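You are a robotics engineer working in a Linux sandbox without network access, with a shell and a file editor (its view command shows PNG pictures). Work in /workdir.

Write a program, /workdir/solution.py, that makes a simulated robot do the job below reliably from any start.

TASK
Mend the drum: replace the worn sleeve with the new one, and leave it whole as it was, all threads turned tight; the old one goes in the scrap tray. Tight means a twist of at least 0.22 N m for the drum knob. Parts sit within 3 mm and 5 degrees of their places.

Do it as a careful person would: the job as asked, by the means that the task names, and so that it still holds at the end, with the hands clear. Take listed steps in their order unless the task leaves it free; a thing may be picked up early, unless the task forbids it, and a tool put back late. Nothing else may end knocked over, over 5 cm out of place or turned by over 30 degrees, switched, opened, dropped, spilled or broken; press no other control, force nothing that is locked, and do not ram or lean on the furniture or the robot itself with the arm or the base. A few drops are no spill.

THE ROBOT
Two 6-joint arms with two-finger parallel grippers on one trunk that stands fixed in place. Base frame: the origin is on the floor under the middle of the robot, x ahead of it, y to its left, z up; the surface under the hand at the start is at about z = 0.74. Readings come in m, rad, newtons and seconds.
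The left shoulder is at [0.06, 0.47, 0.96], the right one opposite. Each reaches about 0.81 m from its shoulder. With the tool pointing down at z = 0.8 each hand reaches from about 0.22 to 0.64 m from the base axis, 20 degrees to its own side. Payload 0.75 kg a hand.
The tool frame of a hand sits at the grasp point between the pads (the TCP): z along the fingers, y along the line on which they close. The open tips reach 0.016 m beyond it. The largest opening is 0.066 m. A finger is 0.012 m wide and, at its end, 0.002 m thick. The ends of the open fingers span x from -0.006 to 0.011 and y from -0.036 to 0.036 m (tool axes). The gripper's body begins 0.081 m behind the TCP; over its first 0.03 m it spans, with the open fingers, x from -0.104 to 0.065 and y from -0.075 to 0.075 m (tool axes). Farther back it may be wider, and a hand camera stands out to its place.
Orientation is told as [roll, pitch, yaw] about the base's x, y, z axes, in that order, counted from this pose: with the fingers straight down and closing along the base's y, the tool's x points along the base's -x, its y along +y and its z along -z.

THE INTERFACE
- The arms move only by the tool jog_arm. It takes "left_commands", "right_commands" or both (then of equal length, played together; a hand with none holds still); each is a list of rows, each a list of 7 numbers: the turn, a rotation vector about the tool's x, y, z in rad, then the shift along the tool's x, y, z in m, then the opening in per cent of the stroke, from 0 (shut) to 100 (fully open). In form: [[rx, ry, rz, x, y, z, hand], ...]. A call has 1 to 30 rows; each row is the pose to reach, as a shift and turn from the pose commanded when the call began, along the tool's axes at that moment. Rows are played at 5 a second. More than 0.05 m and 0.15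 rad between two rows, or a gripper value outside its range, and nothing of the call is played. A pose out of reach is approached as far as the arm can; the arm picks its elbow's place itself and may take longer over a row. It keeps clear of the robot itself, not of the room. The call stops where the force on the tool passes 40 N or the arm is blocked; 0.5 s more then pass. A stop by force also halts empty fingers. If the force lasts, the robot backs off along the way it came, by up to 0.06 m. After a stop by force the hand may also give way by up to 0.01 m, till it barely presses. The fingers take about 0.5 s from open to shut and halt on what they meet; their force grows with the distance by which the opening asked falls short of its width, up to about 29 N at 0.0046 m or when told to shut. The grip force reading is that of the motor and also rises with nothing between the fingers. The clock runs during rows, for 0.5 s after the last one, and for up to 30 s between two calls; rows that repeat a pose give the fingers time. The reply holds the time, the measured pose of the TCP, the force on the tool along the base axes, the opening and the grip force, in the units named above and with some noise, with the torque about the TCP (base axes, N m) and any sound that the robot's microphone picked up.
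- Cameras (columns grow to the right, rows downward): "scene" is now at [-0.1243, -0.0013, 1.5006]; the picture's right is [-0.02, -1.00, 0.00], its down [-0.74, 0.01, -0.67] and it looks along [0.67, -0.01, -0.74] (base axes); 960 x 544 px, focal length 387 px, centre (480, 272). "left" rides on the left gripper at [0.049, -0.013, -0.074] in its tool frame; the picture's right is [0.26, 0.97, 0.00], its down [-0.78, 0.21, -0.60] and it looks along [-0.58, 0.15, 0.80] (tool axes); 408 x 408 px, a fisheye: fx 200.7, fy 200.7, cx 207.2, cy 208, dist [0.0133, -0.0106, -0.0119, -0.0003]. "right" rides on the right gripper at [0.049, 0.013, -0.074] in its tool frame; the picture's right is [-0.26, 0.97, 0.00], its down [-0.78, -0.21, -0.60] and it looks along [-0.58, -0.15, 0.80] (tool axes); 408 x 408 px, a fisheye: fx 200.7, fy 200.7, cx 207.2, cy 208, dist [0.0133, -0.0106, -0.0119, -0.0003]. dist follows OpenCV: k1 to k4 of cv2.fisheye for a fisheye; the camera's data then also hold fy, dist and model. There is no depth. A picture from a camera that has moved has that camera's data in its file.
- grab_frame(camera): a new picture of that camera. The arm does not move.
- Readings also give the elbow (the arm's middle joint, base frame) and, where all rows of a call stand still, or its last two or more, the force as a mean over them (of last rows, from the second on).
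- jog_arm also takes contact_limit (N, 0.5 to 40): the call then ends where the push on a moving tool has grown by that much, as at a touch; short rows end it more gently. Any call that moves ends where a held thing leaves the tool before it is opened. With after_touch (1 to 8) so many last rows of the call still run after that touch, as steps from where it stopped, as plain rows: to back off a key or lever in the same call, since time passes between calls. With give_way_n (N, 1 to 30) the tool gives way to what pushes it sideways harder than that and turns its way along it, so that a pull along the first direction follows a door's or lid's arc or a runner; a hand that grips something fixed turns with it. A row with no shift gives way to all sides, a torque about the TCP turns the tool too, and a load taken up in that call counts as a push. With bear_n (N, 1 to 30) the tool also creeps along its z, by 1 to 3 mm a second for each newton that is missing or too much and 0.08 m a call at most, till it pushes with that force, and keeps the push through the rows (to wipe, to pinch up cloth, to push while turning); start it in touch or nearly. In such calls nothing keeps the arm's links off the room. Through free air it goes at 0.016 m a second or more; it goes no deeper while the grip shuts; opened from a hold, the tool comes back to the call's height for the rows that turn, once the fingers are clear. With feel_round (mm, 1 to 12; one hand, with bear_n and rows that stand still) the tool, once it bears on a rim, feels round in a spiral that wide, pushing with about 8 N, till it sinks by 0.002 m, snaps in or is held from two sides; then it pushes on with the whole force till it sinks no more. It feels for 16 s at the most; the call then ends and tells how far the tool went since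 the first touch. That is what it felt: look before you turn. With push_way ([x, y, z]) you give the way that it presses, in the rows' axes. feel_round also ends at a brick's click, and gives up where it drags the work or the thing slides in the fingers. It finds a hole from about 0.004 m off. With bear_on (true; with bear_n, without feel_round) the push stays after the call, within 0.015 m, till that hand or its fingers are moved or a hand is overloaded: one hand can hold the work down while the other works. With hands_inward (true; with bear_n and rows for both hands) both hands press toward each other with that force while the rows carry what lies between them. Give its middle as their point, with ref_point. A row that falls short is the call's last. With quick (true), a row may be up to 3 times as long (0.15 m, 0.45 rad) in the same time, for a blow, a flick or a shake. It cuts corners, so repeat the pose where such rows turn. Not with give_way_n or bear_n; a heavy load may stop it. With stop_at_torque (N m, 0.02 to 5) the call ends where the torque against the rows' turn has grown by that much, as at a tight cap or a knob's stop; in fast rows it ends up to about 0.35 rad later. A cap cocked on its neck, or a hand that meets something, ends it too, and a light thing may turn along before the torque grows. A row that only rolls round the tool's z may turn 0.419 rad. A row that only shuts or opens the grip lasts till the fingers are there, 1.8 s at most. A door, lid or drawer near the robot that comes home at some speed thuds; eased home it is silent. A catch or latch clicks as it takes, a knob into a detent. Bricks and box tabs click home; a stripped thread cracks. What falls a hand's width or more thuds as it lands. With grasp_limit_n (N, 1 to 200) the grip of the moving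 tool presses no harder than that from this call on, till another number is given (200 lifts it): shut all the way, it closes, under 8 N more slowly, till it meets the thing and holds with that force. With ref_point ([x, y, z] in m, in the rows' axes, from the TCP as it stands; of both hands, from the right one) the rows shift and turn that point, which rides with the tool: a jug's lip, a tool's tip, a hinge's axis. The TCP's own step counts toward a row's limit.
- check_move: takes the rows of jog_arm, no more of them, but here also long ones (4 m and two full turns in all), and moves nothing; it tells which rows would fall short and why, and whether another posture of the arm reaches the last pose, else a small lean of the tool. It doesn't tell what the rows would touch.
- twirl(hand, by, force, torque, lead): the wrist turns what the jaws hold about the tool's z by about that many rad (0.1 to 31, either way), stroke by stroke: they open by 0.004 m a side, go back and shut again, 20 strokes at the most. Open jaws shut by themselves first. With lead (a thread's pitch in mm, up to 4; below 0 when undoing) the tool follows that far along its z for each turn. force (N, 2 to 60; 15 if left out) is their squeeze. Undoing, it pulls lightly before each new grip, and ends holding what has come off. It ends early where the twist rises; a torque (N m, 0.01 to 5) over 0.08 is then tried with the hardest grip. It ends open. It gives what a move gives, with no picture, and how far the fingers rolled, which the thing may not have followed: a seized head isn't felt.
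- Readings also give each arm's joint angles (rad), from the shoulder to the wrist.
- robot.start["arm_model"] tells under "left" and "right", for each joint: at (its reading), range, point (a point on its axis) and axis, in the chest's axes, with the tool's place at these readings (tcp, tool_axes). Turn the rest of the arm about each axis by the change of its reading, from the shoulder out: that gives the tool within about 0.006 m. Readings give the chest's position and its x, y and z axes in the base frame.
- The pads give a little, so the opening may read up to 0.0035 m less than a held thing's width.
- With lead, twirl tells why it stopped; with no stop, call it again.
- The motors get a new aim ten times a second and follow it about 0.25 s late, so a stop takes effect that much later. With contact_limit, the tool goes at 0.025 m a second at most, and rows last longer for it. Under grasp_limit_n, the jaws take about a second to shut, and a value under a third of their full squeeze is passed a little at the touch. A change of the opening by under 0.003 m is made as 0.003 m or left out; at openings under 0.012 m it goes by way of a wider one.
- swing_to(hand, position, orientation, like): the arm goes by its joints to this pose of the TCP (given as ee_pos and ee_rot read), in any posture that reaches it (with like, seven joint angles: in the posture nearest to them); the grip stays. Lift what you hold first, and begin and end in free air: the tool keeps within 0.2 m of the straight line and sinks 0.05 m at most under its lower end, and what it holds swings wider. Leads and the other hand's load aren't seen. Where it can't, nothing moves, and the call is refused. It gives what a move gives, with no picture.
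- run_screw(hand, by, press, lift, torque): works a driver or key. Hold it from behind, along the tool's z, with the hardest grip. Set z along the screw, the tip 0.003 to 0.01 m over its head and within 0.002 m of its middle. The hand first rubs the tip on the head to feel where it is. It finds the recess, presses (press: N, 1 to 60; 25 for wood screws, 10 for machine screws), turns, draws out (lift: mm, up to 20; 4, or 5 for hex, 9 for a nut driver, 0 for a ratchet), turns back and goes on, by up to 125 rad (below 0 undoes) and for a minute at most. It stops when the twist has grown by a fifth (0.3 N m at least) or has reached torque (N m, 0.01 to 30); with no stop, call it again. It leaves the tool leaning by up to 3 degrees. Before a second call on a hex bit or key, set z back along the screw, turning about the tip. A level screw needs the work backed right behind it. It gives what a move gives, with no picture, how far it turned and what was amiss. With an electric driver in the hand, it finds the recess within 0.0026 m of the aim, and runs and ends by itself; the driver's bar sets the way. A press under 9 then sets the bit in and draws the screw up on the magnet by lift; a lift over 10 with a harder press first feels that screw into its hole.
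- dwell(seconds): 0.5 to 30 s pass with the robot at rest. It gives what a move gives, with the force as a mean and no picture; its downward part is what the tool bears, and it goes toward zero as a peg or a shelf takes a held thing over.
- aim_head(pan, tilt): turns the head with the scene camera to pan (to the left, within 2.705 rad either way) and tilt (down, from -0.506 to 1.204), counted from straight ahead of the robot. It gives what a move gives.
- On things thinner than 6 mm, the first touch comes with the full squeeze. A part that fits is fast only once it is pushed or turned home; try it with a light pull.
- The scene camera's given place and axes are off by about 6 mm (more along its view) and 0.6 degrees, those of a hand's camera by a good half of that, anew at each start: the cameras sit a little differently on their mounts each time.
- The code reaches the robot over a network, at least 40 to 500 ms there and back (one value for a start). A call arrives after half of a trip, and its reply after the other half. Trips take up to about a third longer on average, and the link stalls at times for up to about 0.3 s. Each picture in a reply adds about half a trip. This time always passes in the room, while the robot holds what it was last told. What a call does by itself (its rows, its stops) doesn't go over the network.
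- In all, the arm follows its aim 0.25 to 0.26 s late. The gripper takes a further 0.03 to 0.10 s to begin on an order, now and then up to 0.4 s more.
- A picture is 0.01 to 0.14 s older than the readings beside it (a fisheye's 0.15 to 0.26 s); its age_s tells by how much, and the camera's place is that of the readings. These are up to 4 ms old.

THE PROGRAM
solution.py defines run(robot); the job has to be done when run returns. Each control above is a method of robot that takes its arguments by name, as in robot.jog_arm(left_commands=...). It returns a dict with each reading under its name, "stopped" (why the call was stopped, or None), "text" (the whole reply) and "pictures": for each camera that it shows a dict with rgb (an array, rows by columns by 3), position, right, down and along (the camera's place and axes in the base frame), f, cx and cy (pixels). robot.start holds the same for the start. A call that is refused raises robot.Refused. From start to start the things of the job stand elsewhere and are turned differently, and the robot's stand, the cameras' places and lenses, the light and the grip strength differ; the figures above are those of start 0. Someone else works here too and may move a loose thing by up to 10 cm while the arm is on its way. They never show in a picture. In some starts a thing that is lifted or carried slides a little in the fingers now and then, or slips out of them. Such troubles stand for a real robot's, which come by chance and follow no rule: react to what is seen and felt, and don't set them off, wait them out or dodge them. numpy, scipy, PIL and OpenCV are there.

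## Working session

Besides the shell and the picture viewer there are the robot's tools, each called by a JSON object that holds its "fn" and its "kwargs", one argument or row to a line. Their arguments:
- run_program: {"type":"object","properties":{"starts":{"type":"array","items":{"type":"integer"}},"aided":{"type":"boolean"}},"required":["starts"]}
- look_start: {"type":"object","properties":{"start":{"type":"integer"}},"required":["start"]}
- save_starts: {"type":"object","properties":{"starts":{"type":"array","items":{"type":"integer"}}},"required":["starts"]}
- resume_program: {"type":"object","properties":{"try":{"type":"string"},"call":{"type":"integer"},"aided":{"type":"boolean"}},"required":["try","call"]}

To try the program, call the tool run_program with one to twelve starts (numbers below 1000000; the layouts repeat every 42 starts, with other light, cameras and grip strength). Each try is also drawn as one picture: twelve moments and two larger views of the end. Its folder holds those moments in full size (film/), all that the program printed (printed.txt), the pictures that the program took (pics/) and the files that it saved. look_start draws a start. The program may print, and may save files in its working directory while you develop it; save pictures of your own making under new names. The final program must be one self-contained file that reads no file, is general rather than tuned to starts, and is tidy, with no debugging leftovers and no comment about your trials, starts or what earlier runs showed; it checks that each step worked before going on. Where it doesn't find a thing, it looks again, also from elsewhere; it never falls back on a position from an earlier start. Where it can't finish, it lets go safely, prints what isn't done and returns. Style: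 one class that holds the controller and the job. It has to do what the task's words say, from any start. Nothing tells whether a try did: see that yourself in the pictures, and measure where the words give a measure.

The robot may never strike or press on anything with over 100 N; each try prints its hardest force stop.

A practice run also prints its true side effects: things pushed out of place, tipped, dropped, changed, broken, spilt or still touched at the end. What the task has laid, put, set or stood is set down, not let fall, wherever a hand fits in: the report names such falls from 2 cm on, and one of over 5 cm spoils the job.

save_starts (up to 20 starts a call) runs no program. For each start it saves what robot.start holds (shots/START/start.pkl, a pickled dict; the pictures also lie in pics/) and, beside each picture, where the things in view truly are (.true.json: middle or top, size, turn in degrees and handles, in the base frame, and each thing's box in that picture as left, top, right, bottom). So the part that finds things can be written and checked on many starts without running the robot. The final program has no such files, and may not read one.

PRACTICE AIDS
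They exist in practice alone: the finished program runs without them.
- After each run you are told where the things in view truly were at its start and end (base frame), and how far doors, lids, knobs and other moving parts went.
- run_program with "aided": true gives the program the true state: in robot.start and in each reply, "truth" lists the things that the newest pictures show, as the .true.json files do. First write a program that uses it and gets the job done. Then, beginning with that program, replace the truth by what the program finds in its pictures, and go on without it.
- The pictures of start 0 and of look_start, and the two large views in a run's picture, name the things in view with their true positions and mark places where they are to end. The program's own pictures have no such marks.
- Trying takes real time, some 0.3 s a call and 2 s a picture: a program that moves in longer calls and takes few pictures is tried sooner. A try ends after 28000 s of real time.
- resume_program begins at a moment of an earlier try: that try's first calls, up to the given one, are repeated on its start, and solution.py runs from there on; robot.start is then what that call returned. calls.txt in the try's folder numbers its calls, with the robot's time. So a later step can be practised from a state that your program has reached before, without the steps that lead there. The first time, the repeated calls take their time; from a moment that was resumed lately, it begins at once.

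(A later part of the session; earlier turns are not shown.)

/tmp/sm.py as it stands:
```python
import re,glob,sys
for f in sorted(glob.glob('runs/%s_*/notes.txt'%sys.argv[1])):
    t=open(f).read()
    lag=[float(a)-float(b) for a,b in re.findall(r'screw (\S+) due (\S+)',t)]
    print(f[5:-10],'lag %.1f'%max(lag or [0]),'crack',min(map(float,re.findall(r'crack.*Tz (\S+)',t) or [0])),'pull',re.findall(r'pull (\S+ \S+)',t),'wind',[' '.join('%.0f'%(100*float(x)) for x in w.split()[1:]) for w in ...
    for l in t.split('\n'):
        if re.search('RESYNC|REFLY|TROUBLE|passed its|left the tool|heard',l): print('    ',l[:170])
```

{"fn": "run_program", "kwargs": {
  "starts": [4061,10,20,24,28,31,39,35],
  "aided": true
}}

```text
start 4061: the program ran to its end; ended at 1299 s after 773 calls; force stops 1, the hardest at 40 N; side effects: none; picture: runs/060_start4061/film.png
truly, at the start (base frame, m): drum setting post middle [0.488, 0.086, 0.816], turned -45.0 degrees; wide steel flange middle [0.488, 0.086, 0.779], turned -45.0 degrees; new sleeve middle [0.497, 0.251, 0.769], turned -29.0 degrees; blue fine sleeve middle [0.488, 0.086, 0.839], turned -45.0 degrees; thick alloy flange middle [0.488, 0.086, 0.864], turned -45.0 degrees; drum knob middle [0.488, 0.086, 0.88], turned -45.0 degrees; worn sleeve middle [0.488, 0.086, 0.801], turned -45.0 degrees; scrap tray top [0.545, -0.19, 0.754], turned -94.0 degrees; sanding drum parts board middle [0.503, 0.064, 0.745], turned -94.0 degrees; scrap tray middle [0.545, -0.19, 0.764], turned -94.0 degrees
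truly, at the end (base frame, m): drum setting post middle [0.483, 0.084, 0.816], turned -46.0 degrees; wide steel flange middle [0.483, 0.084, 0.779], turned -46.0 degrees; new sleeve middle [0.484, 0.084, 0.801], turned -48.0 degrees; blue fine sleeve middle [0.484, 0.084, 0.839], turned -47.0 degrees; thick alloy flange middle [0.483, 0.084, 0.864], turned -49.0 degrees; drum knob middle [0.483, 0.084, 0.88], turned -68.0 degrees; worn sleeve middle [0.545, -0.187, 0.773], turned 164.0 degrees; scrap tray top [0.545, -0.19, 0.754], turned -94.0 degrees
The drum is mended, and the worn sleeve is in the scrap tray.

start 10: the program ran to its end; ended at 1172 s after 845 calls; force stops 0; side effects: none; picture: runs/060_start10/film.png
truly, at the start (base frame, m): drum setting post middle [0.499, 0.081, 0.816], turned -67.0 degrees; wide steel flange middle [0.499, 0.081, 0.779], turned -67.0 degrees; new sleeve middle [0.458, 0.265, 0.769], turned -44.0 degrees; blue fine sleeve middle [0.499, 0.081, 0.839], turned -67.0 degrees; thick alloy flange middle [0.499, 0.081, 0.864], turned -67.0 degrees; drum knob middle [0.499, 0.081, 0.88], turned -67.0 degrees; worn sleeve middle [0.499, 0.081, 0.801], turned -67.0 degrees; scrap tray top [0.466, -0.14, 0.754], turned -92.0 degrees; scrap tray middle [0.466, -0.14, 0.764], turned -92.0 degrees; sanding drum parts board middle [0.413, 0.111, 0.745], turned -92.0 degrees; sanding drum leaflet middle [0.729, 0.024, 0.873], turned -92.0 degrees
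truly, at the end (base frame, m): drum setting post middle [0.503, 0.08, 0.816], turned -67.0 degrees; wide steel flange middle [0.503, 0.08, 0.779], turned -66.0 degrees; new sleeve middle [0.504, 0.079, 0.801], turned -64.0 degrees; blue fine sleeve middle [0.503, 0.079, 0.839], turned -62.0 degrees; thick alloy flange middle [0.503, 0.08, 0.863], turned -64.0 degrees; drum knob middle [0.503, 0.08, 0.88], turned -139.0 degrees; worn sleeve middle [0.466, -0.143, 0.773], turned -92.0 degrees; scrap tray top [0.466, -0.14, 0.754], turned -92.0 degrees
The drum is mended, and the worn sleeve is in the scrap tray.

start 20: the program ran to its end; ended at 1090 s after 761 calls; force stops 0; side effects: none; picture: runs/060_start20/film.png
truly, at the start (base frame, m): drum setting post middle [0.438, 0.013, 0.816], turned -58.0 degrees; wide steel flange middle [0.438, 0.013, 0.779], turned -58.0 degrees; new sleeve middle [0.489, 0.385, 0.769], turned 28.0 degrees; blue fine sleeve middle [0.438, 0.013, 0.839], turned -58.0 degrees; thick alloy flange middle [0.438, 0.013, 0.864], turned -58.0 degrees; drum knob middle [0.438, 0.013, 0.88], turned -58.0 degrees; worn sleeve middle [0.438, 0.013, 0.801], turned -58.0 degrees; scrap tray top [0.488, -0.147, 0.754], turned -90.0 degrees; scrap tray middle [0.488, -0.147, 0.764], turned -90.0 degrees; sanding drum parts board middle [0.426, 0.103, 0.745], turned -90.0 degrees
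truly, at the end (base frame, m): drum setting post middle [0.441, 0.009, 0.816], turned -58.0 degrees; wide steel flange middle [0.442, 0.009, 0.779], turned -59.0 degrees; new sleeve middle [0.442, 0.01, 0.801], turned -14.0 degrees; blue fine sleeve middle [0.442, 0.01, 0.839], turned -61.0 degrees; thick alloy flange middle [0.442, 0.01, 0.864], turned -59.0 degrees; drum knob middle [0.441, 0.009, 0.882], turned 7.0 degrees; worn sleeve middle [0.485, -0.147, 0.773], turned -90.0 degrees; scrap tray top [0.488, -0.147, 0.754], turned -90.0 degrees
The drum is mended, and the worn sleeve is in the scrap tray.

start 24: the program ran to its end; ended at 1497 s after 795 calls; force stops 0; side effects: none; picture: runs/060_start24/film.png
truly, at the start (base frame, m): drum setting post middle [0.478, 0.08, 0.816], turned -34.0 degrees; wide steel flange middle [0.478, 0.08, 0.779], turned -34.0 degrees; new sleeve middle [0.573, 0.242, 0.769], turned -31.0 degrees; blue fine sleeve middle [0.478, 0.08, 0.839], turned -34.0 degrees; thick alloy flange middle [0.478, 0.08, 0.864], turned -34.0 degrees; drum knob middle [0.478, 0.08, 0.88], turned -34.0 degrees; worn sleeve middle [0.478, 0.08, 0.801], turned -34.0 degrees; scrap tray top [0.523, -0.142, 0.754], turned -91.0 degrees; scrap tray middle [0.523, -0.142, 0.764], turned -91.0 degrees; sanding drum parts board middle [0.468, 0.109, 0.745], turned -91.0 degrees
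truly, at the end (base frame, m): drum setting post middle [0.476, 0.076, 0.816], turned -33.0 degrees; wide steel flange middle [0.476, 0.077, 0.779], turned -34.0 degrees; new sleeve middle [0.476, 0.076, 0.801], turned -57.0 degrees; blue fine sleeve middle [0.476, 0.076, 0.839], turned -35.0 degrees; thick alloy flange middle [0.476, 0.076, 0.864], turned -62.0 degrees; drum knob middle [0.476, 0.076, 0.88], turned -67.0 degrees; worn sleeve middle [0.521, -0.142, 0.773], turned -60.0 degrees; scrap tray top [0.523, -0.142, 0.754], turned -91.0 degrees
The drum is mended, and the worn sleeve is in the scrap tray.

start 28: the program ran to its end; ended at 1258 s after 831 calls; force stops 0; side effects: none; picture: runs/060_start28/film.png
truly, at the start (base frame, m): drum setting post middle [0.446, 0.021, 0.816], turned -121.0 degrees; wide steel flange middle [0.446, 0.021, 0.779], turned -121.0 degrees; new sleeve middle [0.512, 0.213, 0.769], turned -13.0 degrees; blue fine sleeve middle [0.446, 0.021, 0.839], turned -121.0 degrees; thick alloy flange middle [0.446, 0.021, 0.864], turned -121.0 degrees; drum knob middle [0.446, 0.021, 0.88], turned -121.0 degrees; worn sleeve middle [0.446, 0.021, 0.801], turned -121.0 degrees; scrap tray top [0.486, -0.141, 0.754], turned -89.0 degrees; sanding drum parts board middle [0.421, 0.108, 0.745], turned -89.0 degrees; scrap tray middle [0.486, -0.141, 0.764], turned -89.0 degrees
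truly, at the end (base frame, m): drum setting post middle [0.446, 0.02, 0.816], turned -127.0 degrees; wide steel flange middle [0.446, 0.02, 0.779], turned -129.0 degrees; new sleeve middle [0.446, 0.02, 0.801], turned -45.0 degrees; blue fine sleeve middle [0.446, 0.02, 0.839], turned -127.0 degrees; thick alloy flange middle [0.446, 0.02, 0.863], turned -128.0 degrees; drum knob middle [0.446, 0.02, 0.88], turned 151.0 degrees; worn sleeve middle [0.484, -0.142, 0.773], turned -157.0 degrees; scrap tray top [0.486, -0.141, 0.754], turned -89.0 degrees
The drum is mended, and the worn sleeve is in the scrap tray.

start 31: the program ran to its end; ended at 1269 s after 893 calls; force stops 0; side effects: none; picture: runs/060_start31/film.png
truly, at the start (base frame, m): drum setting post middle [0.549, 0.166, 0.816], turned -135.0 degrees; wide steel flange middle [0.549, 0.166, 0.779], turned -135.0 degrees; new sleeve middle [0.417, 0.332, 0.769], turned -126.0 degrees; blue fine sleeve middle [0.549, 0.166, 0.839], turned -135.0 degrees; thick alloy flange middle [0.549, 0.166, 0.864], turned -135.0 degrees; drum knob middle [0.549, 0.166, 0.88], turned -135.0 degrees; worn sleeve middle [0.549, 0.166, 0.801], turned -135.0 degrees; scrap tray top [0.529, -0.148, 0.754], turned -90.0 degrees; scrap tray middle [0.529, -0.148, 0.764], turned -90.0 degrees; sanding drum parts board middle [0.47, 0.102, 0.745], turned -90.0 degrees
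truly, at the end (base frame, m): drum setting post middle [0.542, 0.168, 0.816], turned -144.0 degrees; wide steel flange middle [0.543, 0.168, 0.779], turned -144.0 degrees; new sleeve middle [0.542, 0.169, 0.801], turned -143.0 degrees; blue fine sleeve middle [0.542, 0.169, 0.839], turned -142.0 degrees; thick alloy flange middle [0.543, 0.168, 0.864], turned -145.0 degrees; drum knob middle [0.542, 0.168, 0.88], turned -124.0 degrees; worn sleeve middle [0.528, -0.149, 0.773], turned 179.0 degrees; scrap tray top [0.529, -0.149, 0.754], turned -90.0 degrees
The drum is mended, and the worn sleeve is in the scrap tray.

start 39: the program ran to its end; ended at 697 s after 557 calls; force stops 0; side effects: none; picture: runs/060_start39/film.png
truly, at the start (base frame, m): drum setting post middle [0.457, -0.066, 0.816], turned -111.0 degrees; wide steel flange middle [0.457, -0.066, 0.779], turned -111.0 degrees; new sleeve middle [0.526, 0.264, 0.769], turned -118.0 degrees; blue fine sleeve middle [0.457, -0.066, 0.839], turned -111.0 degrees; thick alloy flange middle [0.457, -0.066, 0.864], turned -111.0 degrees; drum knob middle [0.457, -0.066, 0.88], turned -111.0 degrees; worn sleeve middle [0.457, -0.066, 0.801], turned -111.0 degrees; scrap tray top [0.502, -0.23, 0.754], turned -91.0 degrees; sanding drum parts board middle [0.447, 0.021, 0.745], turned -91.0 degrees; scrap tray middle [0.502, -0.23, 0.764], turned -91.0 degrees
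truly, at the end (base frame, m): drum setting post middle [0.454, -0.066, 0.816], turned -116.0 degrees; wide steel flange middle [0.454, -0.066, 0.779], turned -116.0 degrees; rubber drum core middle [0.454, -0.066, 0.82], turned -114.0 degrees; new sleeve middle [0.455, -0.066, 0.801], turned -179.0 degrees; blue fine sleeve middle [0.454, -0.066, 0.839], turned -109.0 degrees; thick alloy flange middle [0.454, -0.066, 0.864], turned -120.0 degrees; drum knob middle [0.454, -0.066, 0.88], turned 73.0 degrees; worn sleeve middle [0.506, -0.228, 0.773], turned -125.0 degrees; scrap tray top [0.502, -0.23, 0.754], turned -91.0 degrees; scrap tray middle [0.502, -0.23, 0.764], turned -91.0 degrees
The drum is mended, and the worn sleeve is in the scrap tray.

start 35: the program ran to its end; ended at 635 s after 499 calls; force stops 0; side effects: none; picture: runs/060_start35/film.png
truly, at the start (base frame, m): drum setting post middle [0.404, 0.182, 0.816], turned -133.0 degrees; wide steel flange middle [0.404, 0.182, 0.779], turned -133.0 degrees; new sleeve middle [0.324, 0.374, 0.769], turned 133.0 degrees; blue fine sleeve middle [0.404, 0.182, 0.839], turned -133.0 degrees; thick alloy flange middle [0.404, 0.182, 0.864], turned -133.0 degrees; drum knob middle [0.404, 0.182, 0.88], turned -133.0 degrees; worn sleeve middle [0.404, 0.182, 0.801], turned -133.0 degrees; scrap tray top [0.375, -0.003, 0.754], turned -91.0 degrees; scrap tray middle [0.375, -0.003, 0.764], turned -91.0 degrees; sanding drum parts board middle [0.319, 0.248, 0.745], turned -91.0 degrees; sanding drum leaflet middle [0.661, 0.055, 0.873], turned -98.0 degrees
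truly, at the end (base frame, m): drum setting post middle [0.406, 0.181, 0.816], turned -134.0 degrees; wide steel flange middle [0.406, 0.181, 0.779], turned -136.0 degrees; new sleeve middle [0.406, 0.18, 0.801], turned 110.0 degrees; blue fine sleeve middle [0.406, 0.181, 0.839], turned -142.0 degrees; thick alloy flange middle [0.407, 0.181, 0.864], turned -143.0 degrees; drum knob middle [0.406, 0.181, 0.88], turned 58.0 degrees; worn sleeve middle [0.375, -0.003, 0.773], turned 112.0 degrees; scrap tray top [0.375, -0.003, 0.754], turned -91.0 degrees; sanding drum parts board middle [0.32, 0.247, 0.745], turned -91.0 degrees; blue work t-shirt middle [0.662, 0.529, 0.784], its own corners (two of the hem, then the upper outer ends) [[0.568, 0.521, 0.743], [0.672, 0.547, 0.742], [0.581, 0.401, 0.752], [0.593, 0.589, 0.741]], the middle of its top edge [0.772, 0.497, 0.745], 12% lying open
The drum is mended, and the worn sleeve is in the scrap tray.
```

```bash
cd /workdir; python /tmp/sm.py 060; grep -h FINAL runs/060_*/notes.txt; ls runs/060_start20; tail -60 runs/060_start20/notes.txt | cut -c1-220
```

```text
060_start10 lag 1.6 crack -0.26 pull ['8.37 0.0', '8.83 5.5'] wind ['34 43 55 54', '48 37 51 52', '16 20', '19 22', '13 15', '14 24', '16 22', '49 59'] work 33
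060_start20 lag 1.4 crack -0.26 pull ['8.46 8.6'] wind ['36 50 69'] work 29
060_start24 lag 1.3 crack -0.24 pull ['8.20 0.0', '8.97 6.1'] wind ['23 23', '38 32 32', '15 17', '18 19', '12 16', '15 14', '16 12', '15 15', '14 14', '52 61'] work 19
060_start28 lag 1.6 crack -0.25 pull ['8.40 0.6', '8.65 5.4'] wind ['22 37 44 51 51', '35 43 47 47 60', '19 15', '18 17', '17 21', '22 21', '15 29', '39 70 62'] work 10
060_start31 lag 1.0 crack -0.23 pull ['8.52 0.8', '8.86 6.7'] wind ['16 19', '20 22', '17 9', '13 25', '12 16', '17 14', '11 8', '9 12', '5 14', '40 52 53'] work 15
060_start35 lag 1.2 crack -0.17 pull ['7.76 4.3'] wind ['10 8', '16 15', '3 9', '40 50 50'] work 8
060_start39 lag 2.1 crack -0.11 pull ['7.95 7.1'] wind ['14 7', '8 7', '57 61'] work 19
060_start4061 lag 0.9 crack -0.19 pull ['8.01 0.3', '8.54 12.4'] wind ['15 15', '14 20', '10 16', '9 12', '6 10', '10 9', '10 11', '10 11', '7 7', '36 40 64 68'] work 17
     225 t436 HEARD ['stopped in row 3 (left hand): the force on the tool passed its limit at 40 N (the readings are from after the stop); the commanded pose is now the measur
840 t1157 FINAL -0.001066999781421496
756 t1075 FINAL 0.0018000354191778922
790 t1480 FINAL -0.0005403125613078763
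826 t1242 FINAL -0.0002881288572350038
888 t1255 FINAL -0.001675460631540615
494 t621 FINAL -0.0012144516005115347
553 t686 FINAL 0.00037056186758660514
768 t1283 FINAL -0.0011527719946100023
calls.txt
film
film.png
log.pkl
notes.txt
pics
plays.txt
printed.txt
solution.py
553 t755   pic95 m0.26 knob [420.5 152.9 760.6] q0.95 true [0.403, 0.138, 0.761] -125.0 0
557 t759   pic96 m0.22 knob [420.4 153.  761.1] q0.86 true [0.403, 0.138, 0.761] -125.0 0
559 t761 gripped knob [420.3 154.2 776.3] [  7.2 -15.4] roll -0.425 w 0.0353 Fz 4.1 Tz 0.01
562 t764   pic97 m0.20 knob [421.4 151.6 771.6] q0.84 true [0.405, 0.136, 0.772] -125.0 0 held [ 6.  -0.  23.1] [-17.1   0.6]
565 t768   pic98 m0.43 knob [452.6  24.6 899.8] q0.81 true [0.437, 0.011, 0.899] -108.0 1 held [ 5.9  0.1 23.4] [-17.5   0.4]
565 t768   pic98 m0.43 post [455.5  23.2 761.3] q0.76 true [0.44, 0.01, 0.816] -56.0 0
568 t770   pic99 m0.37 knob [457.9  20.8 904.2] q0.83 true [0.443, 0.007, 0.903] -108.0 1 held [ 5.9  0.  23.4] [-17.5   0.5]
568 t770   pic99 m0.37 post [455.4  23.  761.1] q0.75 true [0.44, 0.01, 0.816] -56.0 0
572 t774 over [454.1  25.  919.6] [ 11.8 -12.5] roll 0.001 w 0.0353 Fz 2.4 Tz 0.06 load-post [ -0.2   1.2 895.5]
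573 t775 work 0.0000 [454.6  24.1 913.7] [ 11.8 -12.5] roll 0.001 w 0.0353 Fz 15.2 Tz 0.15 load-post [  0.3   0.2 889.6]
578 t782   pic100 m0.40 post [455.4  23.1 760.9] q0.72 true [0.44, 0.009, 0.816] -56.0 0
578 t782   pic100 m0.40 knob [453.5  23.1 890.8] q0.70 true [0.44, 0.009, 0.889] -108.0 0
588 t797 screw 9.4 due 8.0 [459.8  30.8 908.4] [-11.8 -30. ] roll -1.121 w 0.0356 Fz 5.3 Tz 0.01
592 t804   pic101 m0.42 post [456.7  22.9 761. ] q0.71 true [0.442, 0.009, 0.816] -57.0 0
592 t804   pic101 m0.42 knob [455.6  23.3 890.3] q0.73 true [0.442, 0.009, 0.889] 131.0 0
600 t817 screw 8.8 due 7.5 [459.1  30.  902.6] [-11.7 -29.7] roll -1.126 w 0.0353 Fz 1.2 Tz -0.09
604 t824   pic102 m0.42 post [456.8  22.9 760.8] q0.71 true [0.442, 0.009, 0.816] -57.0 0
604 t824   pic102 m0.42 knob [455.8  23.1 889.5] q0.78 true [0.442, 0.009, 0.888] 10.0 0
608 t833 screw 8.2 due 7.0 [459.1  29.2 905.4] [-11.2 -30.4] roll -1.096 w 0.0353 Fz 3.6 Tz 0.0
612 t840   pic103 m0.42 post [456.9  22.7 760.7] q0.68 true [0.442, 0.009, 0.816] -57.0 0
612 t840   pic103 m0.42 knob [456.3  23.1 889. ] q0.76 true [0.442, 0.009, 0.888] -109.0 0
620 t853 screw 7.7 due 6.5 [459.2  28.7 907.1] [-11.6 -30.2] roll -1.102 w 0.0353 Fz 0.0 Tz 0.01
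624 t860   pic104 m0.42 post [457.3  22.5 760.8] q0.69 true [0.442, 0.009, 0.816] -57.0 0
624 t860   pic104 m0.42 knob [456.3  22.7 888.6] q0.72 true [0.442, 0.009, 0.887] 131.0 0
634 t876 screw 7.3 due 6.0 [459.4  29.  903.4] [-11.7 -30. ] roll -1.119 w 0.0353 Fz -0.2 Tz -0.04
638 t883   pic105 m0.41 post [456.7  21.9 760.9] q0.68 true [0.442, 0.008, 0.816] -57.0 0
638 t883   pic105 m0.41 knob [455.9  22.2 887.9] q0.73 true [0.442, 0.008, 0.887] 10.0 0
647 t899 screw 6.5 due 5.5 [459.1  28.9 904.3] [-11.3 -30. ] roll -1.101 w 0.0353 Fz 0.5 Tz -0.0
651 t906   pic106 m0.41 post [456.8  21.6 761.3] q0.71 true [0.442, 0.008, 0.816] -57.0 0
651 t906   pic106 m0.41 knob [455.4  21.8 887.9] q0.71 true [0.442, 0.008, 0.886] -109.0 0
656 t915 screw 6.2 due 5.0 [459.7  29.1 902.9] [-11.2 -30.1] roll -1.105 w 0.0353 Fz 2.0 Tz -0.0
660 t922   pic107 m0.41 post [457.2  21.5 760.9] q0.71 true [0.442, 0.008, 0.816] -57.0 0
660 t922   pic107 m0.41 knob [456.2  21.7 887. ] q0.75 true [0.442, 0.008, 0.886] 130.0 0
668 t934 screw 5.6 due 4.5 [458.6  26.6 901.9] [-10.9 -30.4] roll -1.088 w 0.0353 Fz 2.2 Tz 0.09
672 t942   pic108 m0.41 post [457.   22.3 760.9] q0.68 true [0.442, 0.009, 0.816] -57.0 0
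672 t942   pic108 m0.41 knob [456.1  22.5 886.7] q0.73 true [0.442, 0.009, 0.885] 12.0 0
678 t954 screw 5.3 due 4.0 [459.3  28.8 900. ] [-11.1 -30.5] roll -1.092 w 0.0353 Fz 3.2 Tz 0.03
682 t961   pic109 m0.42 post [457.2  22.2 760.7] q0.69 true [0.442, 0.009, 0.816] -57.0 0
682 t961   pic109 m0.42 knob [456.2  22.4 886.1] q0.73 true [0.442, 0.009, 0.885] -109.0 0
690 t974 screw 4.9 due 3.5 [459.6  29.1 900.4] [-11.6 -30.1] roll -1.112 w 0.0353 Fz 2.8 Tz 0.02
694 t981   pic110 m0.41 post [457.2  22.4 760.9] q0.69 true [0.442, 0.009, 0.816] -57.0 0
694 t981   pic110 m0.41 knob [456.6  22.6 885.7] q0.71 true [0.442, 0.009, 0.884] 130.0 0
701 t993 screw 4.2 due 3.0 [458.6  27.7 899.4] [-11.8 -30.1] roll -1.115 w 0.0353 Fz 2.8 Tz -0.05
705 t1000   pic111 m0.42 post [456.4  22.5 760.5] q0.69 true [0.441, 0.009, 0.816] -58.0 0
705 t1000   pic111 m0.42 knob [455.6  22.6 884.9] q0.75 true [0.441, 0.009, 0.884] 10.0 0
709 t1009 screw 3.9 due 2.5 [459.1  28.7 899.8] [-10.8 -30.3] roll -1.084 w 0.0353 Fz 2.5 Tz -0.01
713 t1016   pic112 m0.41 post [456.5  22.2 760.8] q0.68 true [0.442, 0.009, 0.816] -58.0 0
713 t1016   pic112 m0.41 knob [455.9  22.4 884.4] q0.77 true [0.442, 0.009, 0.883] -109.0 0
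721 t1031 screw 3.1 due 2.0 [458.4  26.8 900.9] [-12.1 -30.1] roll -1.115 w 0.0353 Fz -0.4 Tz 0.06
725 t1038   pic113 m0.40 post [456.7  22.9 760.9] q0.68 true [0.442, 0.009, 0.816] -58.0 0
725 t1038   pic113 m0.40 knob [456.   23.1 884. ] q0.75 true [0.442, 0.009, 0.883] 129.0 0
734 t1052 screw 2.6 due 1.5 [458.8  29.3 896. ] [-11.7 -30.1] roll -1.117 w 0.0353 Fz -0.1 Tz -0.03
738 t1059   pic114 m0.41 post [456.2  23.  760.5] q0.69 true [0.441, 0.009, 0.816] -58.0 0
738 t1059   pic114 m0.41 knob [455.5  23.1 883.3] q0.80 true [0.441, 0.009, 0.882] 9.0 0
746 t1066 wind [0.33 0.36 0.5  0.69] [450.1  22.1 900.3] [32.   3.6] roll 0.911 w 0.0356 Fz -1.3 Tz 0.69
756 t1075   pic115 m0.48 post [456.   22.7 760.9] q0.75 true [0.441, 0.009, 0.816] -58.0 0
756 t1075   pic115 m0.48 knob [455.9  22.9 883.2] q0.91 true [0.441, 0.009, 0.882] 7.0 0
756 t1075 FINAL 0.0018000354191778922
760 t1085   pic116 m0.43 scrap tray [ 499.9 -135.5  767. ] q0.96 true [0.488, -0.147, 0.764] -90.0 0
760 t1085   pic116 m0.43 worn sleeve [ 499.9 -134.4  771. ] q0.77 true [0.485, -0.147, 0.773] -90.0 0
```

```bash
cd /workdir && for s in 10 24 28 31 39 4061 35; do echo == $s; grep -E ' (wind|screw|crack) ' runs/060_start$s/notes.txt | grep -E 'crack|wind|screw (-|[012]\.)' | cut -c1-150; done; grep -m3 -E 'knob \[|crack' runs/060_start20/notes.txt
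```

```text
== 10
46 t65 crack [495.7  85.9 897.3] [  5.8 -13.7] roll -0.329 w 0.0353 Fz 15.2 Tz -0.19
57 t80 crack [496.9  84.3 899. ] [  6.2 -13.7] roll -0.353 w 0.0353 Fz 16.8 Tz -0.24
66 t93 crack [496.   87.1 895.4] [  5.5 -13.4] roll -0.360 w 0.0353 Fz 9.5 Tz -0.25
74 t105 crack [496.7  86.2 896.4] [  5.3 -13.5] roll -0.362 w 0.0353 Fz 12.4 Tz -0.24
82 t117 crack [497.1  85.1 896. ] [  5.  -13.7] roll -0.361 w 0.0353 Fz 17.8 Tz -0.22
90 t129 crack [497.8  84.3 897.8] [  5.1 -13.8] roll -0.355 w 0.0353 Fz 15.9 Tz -0.26
99 t142 crack [497.4  84.7 897.4] [  5.2 -13.7] roll -0.371 w 0.0353 Fz 14.0 Tz -0.21
107 t155 crack [496.7  85.5 898.1] [  5.6 -13.7] roll -0.352 w 0.0353 Fz 10.4 Tz -0.23
116 t168 crack [497.8  82.  899.2] [  6.  -13.5] roll -0.336 w 0.0353 Fz 9.7 Tz -0.16
699 t1002 screw 2.9 due 1.5 [502.   85.3 900. ] [ -6.3 -26.6] roll -1.095 w 0.0353 Fz 0.9 Tz -0.09
711 t1015 wind [0.33 0.34 0.43 0.55 0.54] [496.5  76.6 898.1] [26.2  7.1] roll 0.909 w 0.0353 Fz 2.7 Tz 0.54
720 t1027 screw 2.1 due 1.0 [503.1  84.5 896.5] [ -7.8 -26.1] roll -1.167 w 0.0353 Fz 5.0 Tz 0.05
730 t1039 wind [0.33 0.48 0.37 0.51 0.52] [496.7  77.3 900. ] [26.8  5.7] roll 0.843 w 0.0353 Fz -0.4 Tz 0.52
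747 t1057 screw 1.7 due 0.5 [503.3  84.5 898.4] [ -8. -26.] roll -1.161 w 0.0353 Fz 3.8 Tz -0.05
761 t1072 wind [0.33 0.16 0.2 ] [500.4  81.5 898.6] [  9.4 -10.9] roll -0.178 w 0.0353 Fz 0.5 Tz 0.2
765 t1075 screw 0.4 due 0.4 [501.6  82.4 898.3] [  2.6 -14. ] roll -0.685 w 0.0353 Fz 5.5 Tz 0.02
774 t1085 wind [0.33 0.19 0.22] [499.3  80.6 898.9] [13.5 -5.3] roll 0.314 w 0.0353 Fz -1.8 Tz 0.22
780 t1091 screw 0.7 due 0.1 [501.4  82.3 898.2] [  2.7 -13.8] roll -0.655 w 0.0353 Fz 0.7 Tz -0.08
788 t1100 wind [0.33 0.13 0.15] [498.8  81.3 895.9] [12.7 -4.2] roll 0.336 w 0.0353 Fz -6.2 Tz 0.15
794 t1108 screw 0.7 due -0.1 [500.9  82.6 895.5] [  2.3 -13.6] roll -0.676 w 0.0353 Fz 0.4 Tz -0.06
802 t1117 wind [0.33 0.14 0.24] [499.4  80.6 896.9] [13.2 -4.6] roll 0.329 w 0.0353 Fz -3.7 Tz 0.24
808 t1123 screw -0.1 due -0.3 [500.1  82.7 896.8] [  2.8 -13.6] roll -0.645 w 0.0353 Fz -5.6 Tz -0.06
816 t1132 wind [0.33 0.16 0.22] [499.5  80.8 896.4] [13.2 -4.4] roll 0.358 w 0.0353 Fz -1.9 Tz 0.22
822 t1140 screw -0.1 due -0.6 [499.8  83.5 896.1] [  2.5 -13.6] roll -0.635 w 0.0353 Fz -6.7 Tz -0.16
832 t1150 wind [0.33 0.49 0.59] [498.9  82.7 897.5] [13.7 -4.6] roll 0.388 w 0.0353 Fz 0.2 Tz 0.59
== 24
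47 t88 crack [469.6  87.9 892.7] [ 9.7 -6.7] roll 0.300 w 0.0352 Fz 19.1 Tz -0.11
56 t104 crack [470.8  87.7 894.7] [  4.5 -10.8] roll -0.337 w 0.0352 Fz 18.9 Tz -0.13
65 t121 crack [471.7  86.8 899.2] [  4.6 -11.6] roll -0.352 w 0.0352 Fz 19.7 Tz -0.19
73 t136 crack [471.2  88.3 895.5] [  3.9 -11.1] roll -0.350 w 0.0352 Fz 10.5 Tz -0.16
81 t152 crack [471.7  86.7 895.9] [  4.  -11.2] roll -0.348 w 0.0352 Fz 17.4 Tz -0.21
89 t168 crack [471.8  86.7 895.7] [  4.2 -11.1] roll -0.351 w 0.0352 Fz 14.7 Tz -0.15
97 t183 crack [472.   87.  896.5] [  4.1 -11.1] roll -0.356 w 0.0352 Fz 17.6 Tz -0.24
105 t199 crack [472.1  86.4 896.8] [  4. -11.] roll -0.356 w 0.0352 Fz 9.5 Tz -0.19
650 t1262 screw 2.7 due 1.4 [471.8  85.1 899.5] [ -5.1 -19.2] roll -1.085 w 0.0352 Fz -5.8 Tz -0.01
658 t1276 wind [0.33 0.23 0.23] [467.8  81.1 899. ] [19.   4.9] roll 0.976 w 0.0352 Fz 1.8 Tz 0.23
661 t1287 screw 2.2 due 0.9 [471.6  84.1 898.3] [ -5.9 -18.6] roll -1.143 w 0.0352 Fz -11.9 Tz -0.12
670 t1302 wind [0.33 0.38 0.32 0.32] [467.8  80.5 899.3] [19.2  3.9] roll 0.878 w 0.0352 Fz -4.8 Tz 0.32
672 t1305 screw 1.6 due 0.8 [466.   82.5 899.4] [19.7 -0.3] roll 0.734 w 0.0352 Fz -14.0 Tz -0.14
683 t1321 wind [0.33 0.15 0.17] [468.5  83.5 896.4] [  5.4 -10.3] roll -0.382 w 0.0352 Fz 5.3 Tz 0.17
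685 t1324 screw 1.3 due 0.7 [468.4  84.  896.5] [  3.4 -10.6] roll -0.537 w 0.0352 Fz -11.9 Tz 0.03
696 t1340 wind [0.33 0.18 0.19] [468.7  83.4 898. ] [11.4 -2.8] roll 0.461 w 0.0352 Fz -2.5 Tz 0.19
703 t1350 screw 1.0 due 0.4 [468.9  84.3 898. ] [  2.  -11.6] roll -0.650 w 0.0352 Fz 4.3 Tz -0.01
711 t1362 wind [0.33 0.12 0.16] [467.1  84.4 896.7] [10.6 -3.8] roll 0.352 w 0.0352 Fz -6.4 Tz 0.16
717 t1371 screw 1.2 due 0.2 [468.3  85.7 896.4] [  2.1 -11. ] roll -0.633 w 0.0352 Fz 0.2 Tz -0.06
726 t1384 wind [0.33 0.15 0.14] [467.4  84.3 896.3] [10.3 -4.2] roll 0.351 w 0.0352 Fz -2.0 Tz 0.14
732 t1394 screw 1.0 due -0.0 [468.6  85.3 896.1] [  1.9 -10.9] roll -0.646 w 0.0352 Fz -8.2 Tz -0.09
740 t1406 wind [0.33 0.16 0.12] [467.3  84.1 896.5] [10.4 -3.9] roll 0.346 w 0.0352 Fz -4.6 Tz 0.12
746 t1416 screw 0.4 due -0.3 [468.4  85.2 896.3] [  1.9 -11.2] roll -0.650 w 0.0352 Fz -0.9 Tz 0.01
754 t1429 wind [0.33 0.15 0.15] [467.8  84.3 896.8] [10.5 -4. ] roll 0.347 w 0.0352 Fz -1.5 Tz 0.15
760 t1439 screw 0.2 due -0.5 [468.5  84.9 896.4] [  2.3 -11.1] roll -0.623 w 0.0352 Fz -9.5 Tz -0.02
768 t1451 wind [0.33 0.14 0.14] [466.7  84.7 895.6] [10.6 -3.7] roll 0.372 w 0.0352 Fz 2.0 Tz 0.14
773 t1459 screw 0.2 due -0.7 [468.2  86.  895.2] [  4.1 -10.5] roll -0.405 w 0.0352 Fz 1.7 Tz -0.23
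782 t1470 wind [0.33 0.52 0.61] [467.9  84.9 894.8] [  4.6 -10.3] roll -0.419 w 0.0352 Fz -1.3 Tz 0.61
== 28
47 t72 crack [436.5  20.5 895.1] [  7.1 -12.8] roll -0.088 w 0.0354 Fz 16.7 Tz -0.21
55 t85 crack [437.   21.1 895.7] [  2.3 -11.2] roll -0.373 w 0.0354 Fz 16.3 Tz -0.25
67 t102 crack [436.7  21.8 893.2] [  3.1 -14.3] roll -0.361 w 0.0354 Fz 8.7 Tz -0.2
82 t122 crack [436.5  22.1 898. ] [  3.6 -14.2] roll -0.343 w 0.0354 Fz 12.3 Tz -0.19
92 t137 crack [436.7  20.9 895. ] [  4.1 -14.1] roll -0.324 w 0.0354 Fz 12.9 Tz -0.17
106 t157 crack [437.2  21.  899.2] [  3.6 -14.7] roll -0.342 w 0.0354 Fz 9.2 Tz -0.23
672 t1063 wind [0.33 0.22 0.37 0.44 0.51 0.51] [433.3  14.4 900.5] [24.8  3. ] roll 0.875 w 0.0356 Fz -3.4 Tz 0.51
681 t1076 screw 2.2 due 1.0 [441.5  20.5 899.5] [-11.1 -22.5] roll -1.169 w 0.0354 Fz 4.7 Tz -0.06
692 t1090 wind [0.33 0.35 0.43 0.47 0.47 0.6 ] [433.7  14.2 899.9] [27.3  1.4] roll 0.813 w 0.0356 Fz -5.2 Tz 0.6
709 t1110 screw 1.8 due 0.5 [441.4  20.3 899.2] [-12.6 -24.4] roll -1.180 w 0.0351 Fz 0.8 Tz -0.1
721 t1125 wind [0.33 0.19 0.15] [437.6  17.8 895.2] [  7.4 -12.1] roll -0.181 w 0.0351 Fz 1.4 Tz 0.15
725 t1129 screw 1.0 due 0.4 [438.9  18.3 895. ] [  0.5 -14. ] roll -0.666 w 0.0351 Fz 6.7 Tz 0.01
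740 t1146 wind [0.33 0.18 0.17] [436.4  16.8 892.7] [12.4 -6.7] roll 0.322 w 0.0351 Fz -3.8 Tz 0.17
746 t1152 screw 0.9 due 0.1 [437.7  20.4 892.7] [  0.1 -13.4] roll -0.676 w 0.0351 Fz -6.2 Tz -0.04
763 t1171 wind [0.33 0.17 0.21] [436.9  18.  900.8] [12.3 -7.3] roll 0.312 w 0.0351 Fz 0.5 Tz 0.21
769 t1177 screw 0.6 due -0.1 [437.5  18.7 900.4] [  1.  -14.5] roll -0.642 w 0.0351 Fz -0.3 Tz -0.03
781 t1191 wind [0.33 0.22 0.21] [435.3  18.7 895.5] [12.4 -6.4] roll 0.342 w 0.0351 Fz -0.3 Tz 0.21
787 t1199 screw 0.5 due -0.3 [437.5  20.6 895.2] [  0.1 -14.1] roll -0.692 w 0.0351 Fz -3.5 Tz -0.03
797 t1211 wind [0.33 0.15 0.29] [435.3  19.4 895. ] [11.9 -7.1] roll 0.296 w 0.0351 Fz 2.5 Tz 0.29
803 t1218 screw -0.1 due -0.5 [437.   22.1 894.6] [  0.5 -13.8] roll -0.641 w 0.0351 Fz -3.8 Tz 0.04
816 t1233 wind [0.33 0.39 0.7  0.62] [433.2  20.5 892.1] [12.  -6.6] roll 0.336 w 0.0354 Fz -4.2 Tz 0.62
== 31
51 t73 crack [542.  174.3 894.5] [ 8.6 -1.6] roll 0.438 w 0.0357 Fz 13.7 Tz -0.12
60 t84 crack [545.7 173.6 896.1] [ 5.1 -7.4] roll -0.343 w 0.0353 Fz 7.7 Tz -0.15
71 t101 crack [545.4 174.4 898.5] [ 4.9 -7.7] roll -0.338 w 0.0353 Fz 11.7 Tz -0.13
79 t114 crack [545.2 175.  895.7] [ 4.4 -7.5] roll -0.350 w 0.0353 Fz 12.8 Tz -0.21
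92 t132 crack [544.2 175.2 895.5] [ 4.5 -7.4] roll -0.341 w 0.0353 Fz 20.3 Tz -0.13
102 t147 crack [544.7 174.5 899. ] [ 5.2 -7.9] roll -0.345 w 0.0353 Fz 20.2 Tz -0.13
112 t162 crack [544.8 174.6 896.2] [ 5.  -7.3] roll -0.343 w 0.0353 Fz 19.0 Tz -0.12
125 t180 crack [544.4 174.9 897.2] [ 5.2 -7.2] roll -0.321 w 0.0353 Fz 19.3 Tz -0.07
133 t193 crack [545.1 174.4 896.6] [ 4.7 -7.5] roll -0.332 w 0.0353 Fz 18.5 Tz -0.16
141 t206 crack [545.3 174.5 897.4] [ 4.6 -7.6] roll -0.346 w 0.0353 Fz 13.7 Tz -0.23
708 t1050 screw 2.6 due 1.9 [542.2 174.8 897.3] [ -1.  -11.5] roll -1.102 w 0.0353 Fz 2.8 Tz 0.06
716 t1062 wind [0.33 0.16 0.19] [541.  171.1 897.7] [10.1  5. ] roll 0.945 w 0.0353 Fz 2.1 Tz 0.19
719 t1070 screw 2.0 due 1.4 [542.4 174.1 896.9] [ -1.3 -11.4] roll -1.143 w 0.0353 Fz 4.5 Tz 0.02
733 t1087 wind [0.33 0.2  0.22] [539.2 171.  896.1] [10.   4.4] roll 0.884 w 0.0357 Fz 1.2 Tz 0.22
744 t1101 screw 1.7 due 0.9 [543.  176.  895.7] [ -1.7 -10.8] roll -1.165 w 0.0357 Fz 0.2 Tz -0.06
756 t1114 wind [0.33 0.17 0.09] [540.7 173.9 897.1] [ 6.4 -5.3] roll -0.166 w 0.0353 Fz 0.6 Tz 0.09
760 t1118 screw 1.2 due 0.8 [541.4 174.7 896.7] [ 2.8 -7.8] roll -0.670 w 0.0353 Fz 4.5 Tz -0.04
771 t1130 wind [0.33 0.13 0.25] [542.5 172.5 897.6] [ 8.6 -1.5] roll 0.319 w 0.0353 Fz 0.3 Tz 0.25
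777 t1136 screw 0.2 due 0.6 [541.7 172.8 896.9] [ 2.8 -7.8] roll -0.662 w 0.0353 Fz -0.5 Tz -0.04
790 t1150 wind [0.33 0.12 0.16] [540.8 172.8 896.5] [ 8.4 -1.4] roll 0.316 w 0.0353 Fz -7.4 Tz 0.16
796 t1156 screw 0.2 due 0.3 [540.4 174.6 896.2] [ 2.3 -7.7] roll -0.680 w 0.0353 Fz -6.2 Tz -0.09
808 t1170 wind [0.33 0.17 0.14] [539.  174.1 893.7] [ 8.  -1.3] roll 0.310 w 0.0353 Fz -1.2 Tz 0.14
814 t1176 screw -0.5 due 0.1 [539.  176.5 893.6] [ 2.2 -7.4] roll -0.660 w 0.0353 Fz -5.0 Tz -0.01
826 t1189 wind [0.33 0.11 0.08] [537.8 175.3 894.2] [ 5.2 -0.7] roll 0.324 w 0.0353 Fz -0.3 Tz 0.08
832 t1196 screw -0.4 due -0.1 [537.4 176.8 894. ] [ 1.9 -5.3] roll -0.656 w 0.0353 Fz 0.4 Tz -0.06
843 t1208 wind [0.33 0.09 0.12] [537.7 175.9 895.7] [ 5.5 -1.2] roll 0.329 w 0.0353 Fz 0.2 Tz 0.12
849 t1214 screw -0.9 due -0.4 [538.  176.5 895.5] [ 1.9 -5.3] roll -0.652 w 0.0353 Fz 0.1 Tz 0.0
864 t1230 wind [0.33 0.05 0.14] [537.6 175.8 894.8] [ 5.4 -1. ] roll 0.322 w 0.0353 Fz -0.2 Tz 0.14
870 t1236 screw -0.8 due -0.6 [537.5 177.1 894.8] [ 1.9 -5.3] roll -0.616 w 0.0369 Fz 0.7 Tz 0.04
880 t1247 wind [0.33 0.4  0.52 0.53] [538.9 176.3 897. ] [ 5.9 -0. ] roll 0.486 w 0.0353 Fz 0.1 Tz 0.53
== 39
49 t71 crack [463.4 -71.4 896.2] [0.8 0.5] roll -1.523 w 0.0351 Fz 11.6 Tz -0.06
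60 t87 crack [461.1 -68.1 895.3] [0.5 0.3] roll -1.460 w 0.0351 Fz 10.5 Tz -0.11
482 t620 wind [0.33 0.14 0.07] [461.5 -71.  897. ] [-0.2 -0.4] roll 1.508 w 0.0351 Fz -7.5 Tz 0.07
503 t637 screw 1.9 due 0.4 [459.1 -71.9 896. ] [-0.7 -0.7] roll -2.684 w 0.0351 Fz -7.8 Tz -0.0
516 t652 wind [0.33 0.08 0.07] [460.7 -70.7 894.4] [0.2 0. ] roll 2.477 w 0.0354 Fz 1.1 Tz 0.07
536 t668 screw -0.3 due -0.6 [458.1 -68.4 893.4] [0.1 0.3] roll -1.574 w 0.0354 Fz 5.0 Tz -0.01
545 t678 wind [0.33 0.57 0.61] [459.5 -70.1 893.8] [-0.1 -0.3] roll 1.533 w 0.0351 Fz -5.0 Tz 0.61
== 4061
48 t79 crack [503.5  80.2 896.6] [ 4.7 -4.6] roll 0.055 w 0.0354 Fz 15.5 Tz -0.11
60 t96 crack [503.1  80.9 893.5] [ 2.7 -5.3] roll -0.313 w 0.0354 Fz 20.5 Tz -0.04
68 t110 crack [504.1  79.6 895.3] [ 2.7 -5.7] roll -0.318 w 0.0354 Fz 8.5 Tz -0.12
76 t124 crack [503.8  80.9 895.8] [ 3.4 -8.4] roll -0.346 w 0.0354 Fz 10.9 Tz -0.14
84 t138 crack [504.   79.9 895.3] [ 3.3 -8.7] roll -0.364 w 0.0354 Fz 12.6 Tz -0.12
92 t152 crack [503.9  80.9 895.9] [ 3.4 -8.5] roll -0.367 w 0.0354 Fz 15.5 Tz -0.19
100 t167 crack [504.3  80.4 896.2] [ 3.3 -8.5] roll -0.370 w 0.0354 Fz 12.9 Tz -0.16
108 t180 crack [504.4  80.4 897. ] [ 3.4 -8.5] roll -0.356 w 0.0354 Fz 15.3 Tz -0.11
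116 t194 crack [503.8  81.8 896.7] [ 3.4 -8.3] roll -0.349 w 0.0354 Fz 10.6 Tz -0.1
617 t1076 screw 2.6 due 1.9 [497.8  79.1 899.2] [ -2.8 -11.2] roll -1.086 w 0.0354 Fz -8.0 Tz -0.07
625 t1089 wind [0.33 0.15 0.15] [496.   76.3 898.7] [10.6  3.2] roll 0.958 w 0.0354 Fz -2.0 Tz 0.15
628 t1097 screw 2.1 due 1.4 [497.7  78.2 897.8] [ -3.4 -11.3] roll -1.157 w 0.0354 Fz -3.8 Tz -0.01
636 t1110 wind [0.33 0.14 0.2 ] [495.9  76.3 897.5] [11.   2.3] roll 0.888 w 0.0354 Fz -6.0 Tz 0.2
647 t1126 screw 1.8 due 0.9 [497.3  78.7 897.1] [ -3.  -11.2] roll -1.104 w 0.0354 Fz -4.7 Tz -0.12
658 t1140 wind [0.33 0.1  0.16] [495.8  78.1 894.4] [ 3.9 -4.1] roll -0.122 w 0.0354 Fz 3.2 Tz 0.16
662 t1146 screw 1.1 due 0.8 [496.7  78.3 894.7] [ 0.8 -5.2] roll -0.649 w 0.0354 Fz -0.4 Tz -0.06
673 t1160 wind [0.33 0.09 0.12] [496.7  77.3 897.7] [ 5.3 -2.3] roll 0.339 w 0.0354 Fz -0.1 Tz 0.12
679 t1168 screw 0.7 due 0.6 [497.2  77.6 897.3] [ 1.  -5.5] roll -0.636 w 0.0354 Fz 0.2 Tz 0.02
687 t1179 wind [0.33 0.06 0.1 ] [495.9  77.5 894.9] [ 5.3 -1.8] roll 0.354 w 0.0354 Fz -5.3 Tz 0.1
693 t1188 screw 0.7 due 0.3 [497.   78.3 894.9] [ 1.  -5.7] roll -0.654 w 0.0354 Fz 0.0 Tz 0.07
701 t1198 wind [0.33 0.1  0.09] [495.8  77.8 895.3] [ 5.1 -1.8] roll 0.337 w 0.0354 Fz -3.1 Tz 0.09
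707 t1205 screw 0.2 due 0.1 [496.9  78.5 894.9] [ 1.1 -5.5] roll -0.626 w 0.0354 Fz 1.2 Tz -0.07
715 t1216 wind [0.33 0.1  0.11] [496.8  77.2 896.1] [ 5.1 -1.8] roll 0.367 w 0.0354 Fz -0.2 Tz 0.11
721 t1226 screw -0.1 due -0.1 [497.5  78.  895.6] [ 0.9 -5.5] roll -0.655 w 0.0354 Fz 0.8 Tz -0.07
729 t1236 wind [0.33 0.1  0.11] [497.5  77.2 895.8] [ 5.2 -1.9] roll 0.337 w 0.0354 Fz 5.5 Tz 0.11
735 t1245 screw -0.4 due -0.4 [497.2  77.5 895.9] [ 1.2 -5.6] roll -0.638 w 0.0354 Fz 2.3 Tz -0.05
743 t1256 wind [0.33 0.07 0.07] [497.   77.5 894.9] [ 5.2 -1.8] roll 0.344 w 0.0354 Fz -0.2 Tz 0.07
748 t1262 screw -0.8 due -0.5 [496.8  77.9 894.7] [ 2.1 -5. ] roll -0.391 w 0.0354 Fz -1.6 Tz 0.0
758 t1272 wind [0.33 0.36 0.4  0.64 0.68] [495.7  78.9 896.3] [ 2.2 -5.2] roll -0.500 w 0.0354 Fz 1.3 Tz 0.68
== 35
45 t71 crack [398.5 177.6 896.6] [ 0.5 -0.3] roll -1.476 w 0.0351 Fz 19.3 Tz -0.17
54 t85 crack [399.3 177.7 895.5] [ 0.6 -0.5] roll -1.450 w 0.0351 Fz 18.9 Tz -0.15
400 t533 wind [0.33 0.1  0.08] [400.5 176.2 895.4] [1.1 0.1] roll 1.539 w 0.0351 Fz 0.7 Tz 0.08
421 t551 screw 2.0 due 1.4 [399.9 176.2 894.8] [0.8 0.3] roll -2.664 w 0.0351 Fz 0.5 Tz 0.0
430 t562 wind [0.33 0.16 0.15] [400.6 175.3 894.9] [-0.1  0.3] roll 2.497 w 0.0351 Fz -4.1 Tz 0.15
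455 t583 screw 0.5 due 0.1 [400.7 176.  894.1] [-0.1  0.4] roll -2.676 w 0.0351 Fz -3.9 Tz 0.09
463 t593 wind [0.33 0.03 0.09] [400.4 175.9 893.9] [-0.1  0.5] roll 2.488 w 0.0351 Fz -0.8 Tz 0.09
477 t604 screw -0.1 due -0.5 [400.4 176.4 893.5] [-0.2  0.4] roll -0.293 w 0.0351 Fz -3.2 Tz 0.02
486 t613 wind [0.33 0.4  0.5  0.5 ] [400.3 176.3 893.8] [-0.1  0.7] roll 1.717 w 0.0351 Fz 0.5 Tz 0.5
33 t53   pic10 m0.68 knob [453.   26.2 880.4] q0.95 true [0.438, 0.013, 0.88] -58.0 0
36 t55   pic11 m0.52 knob [452.5  27.3 881.2] q0.95 true [0.438, 0.013, 0.88] -58.0 0
41 t59   pic12 m0.42 knob [452.4  28.1 881.8] q0.86 true [0.438, 0.013, 0.88] -58.0 0
```

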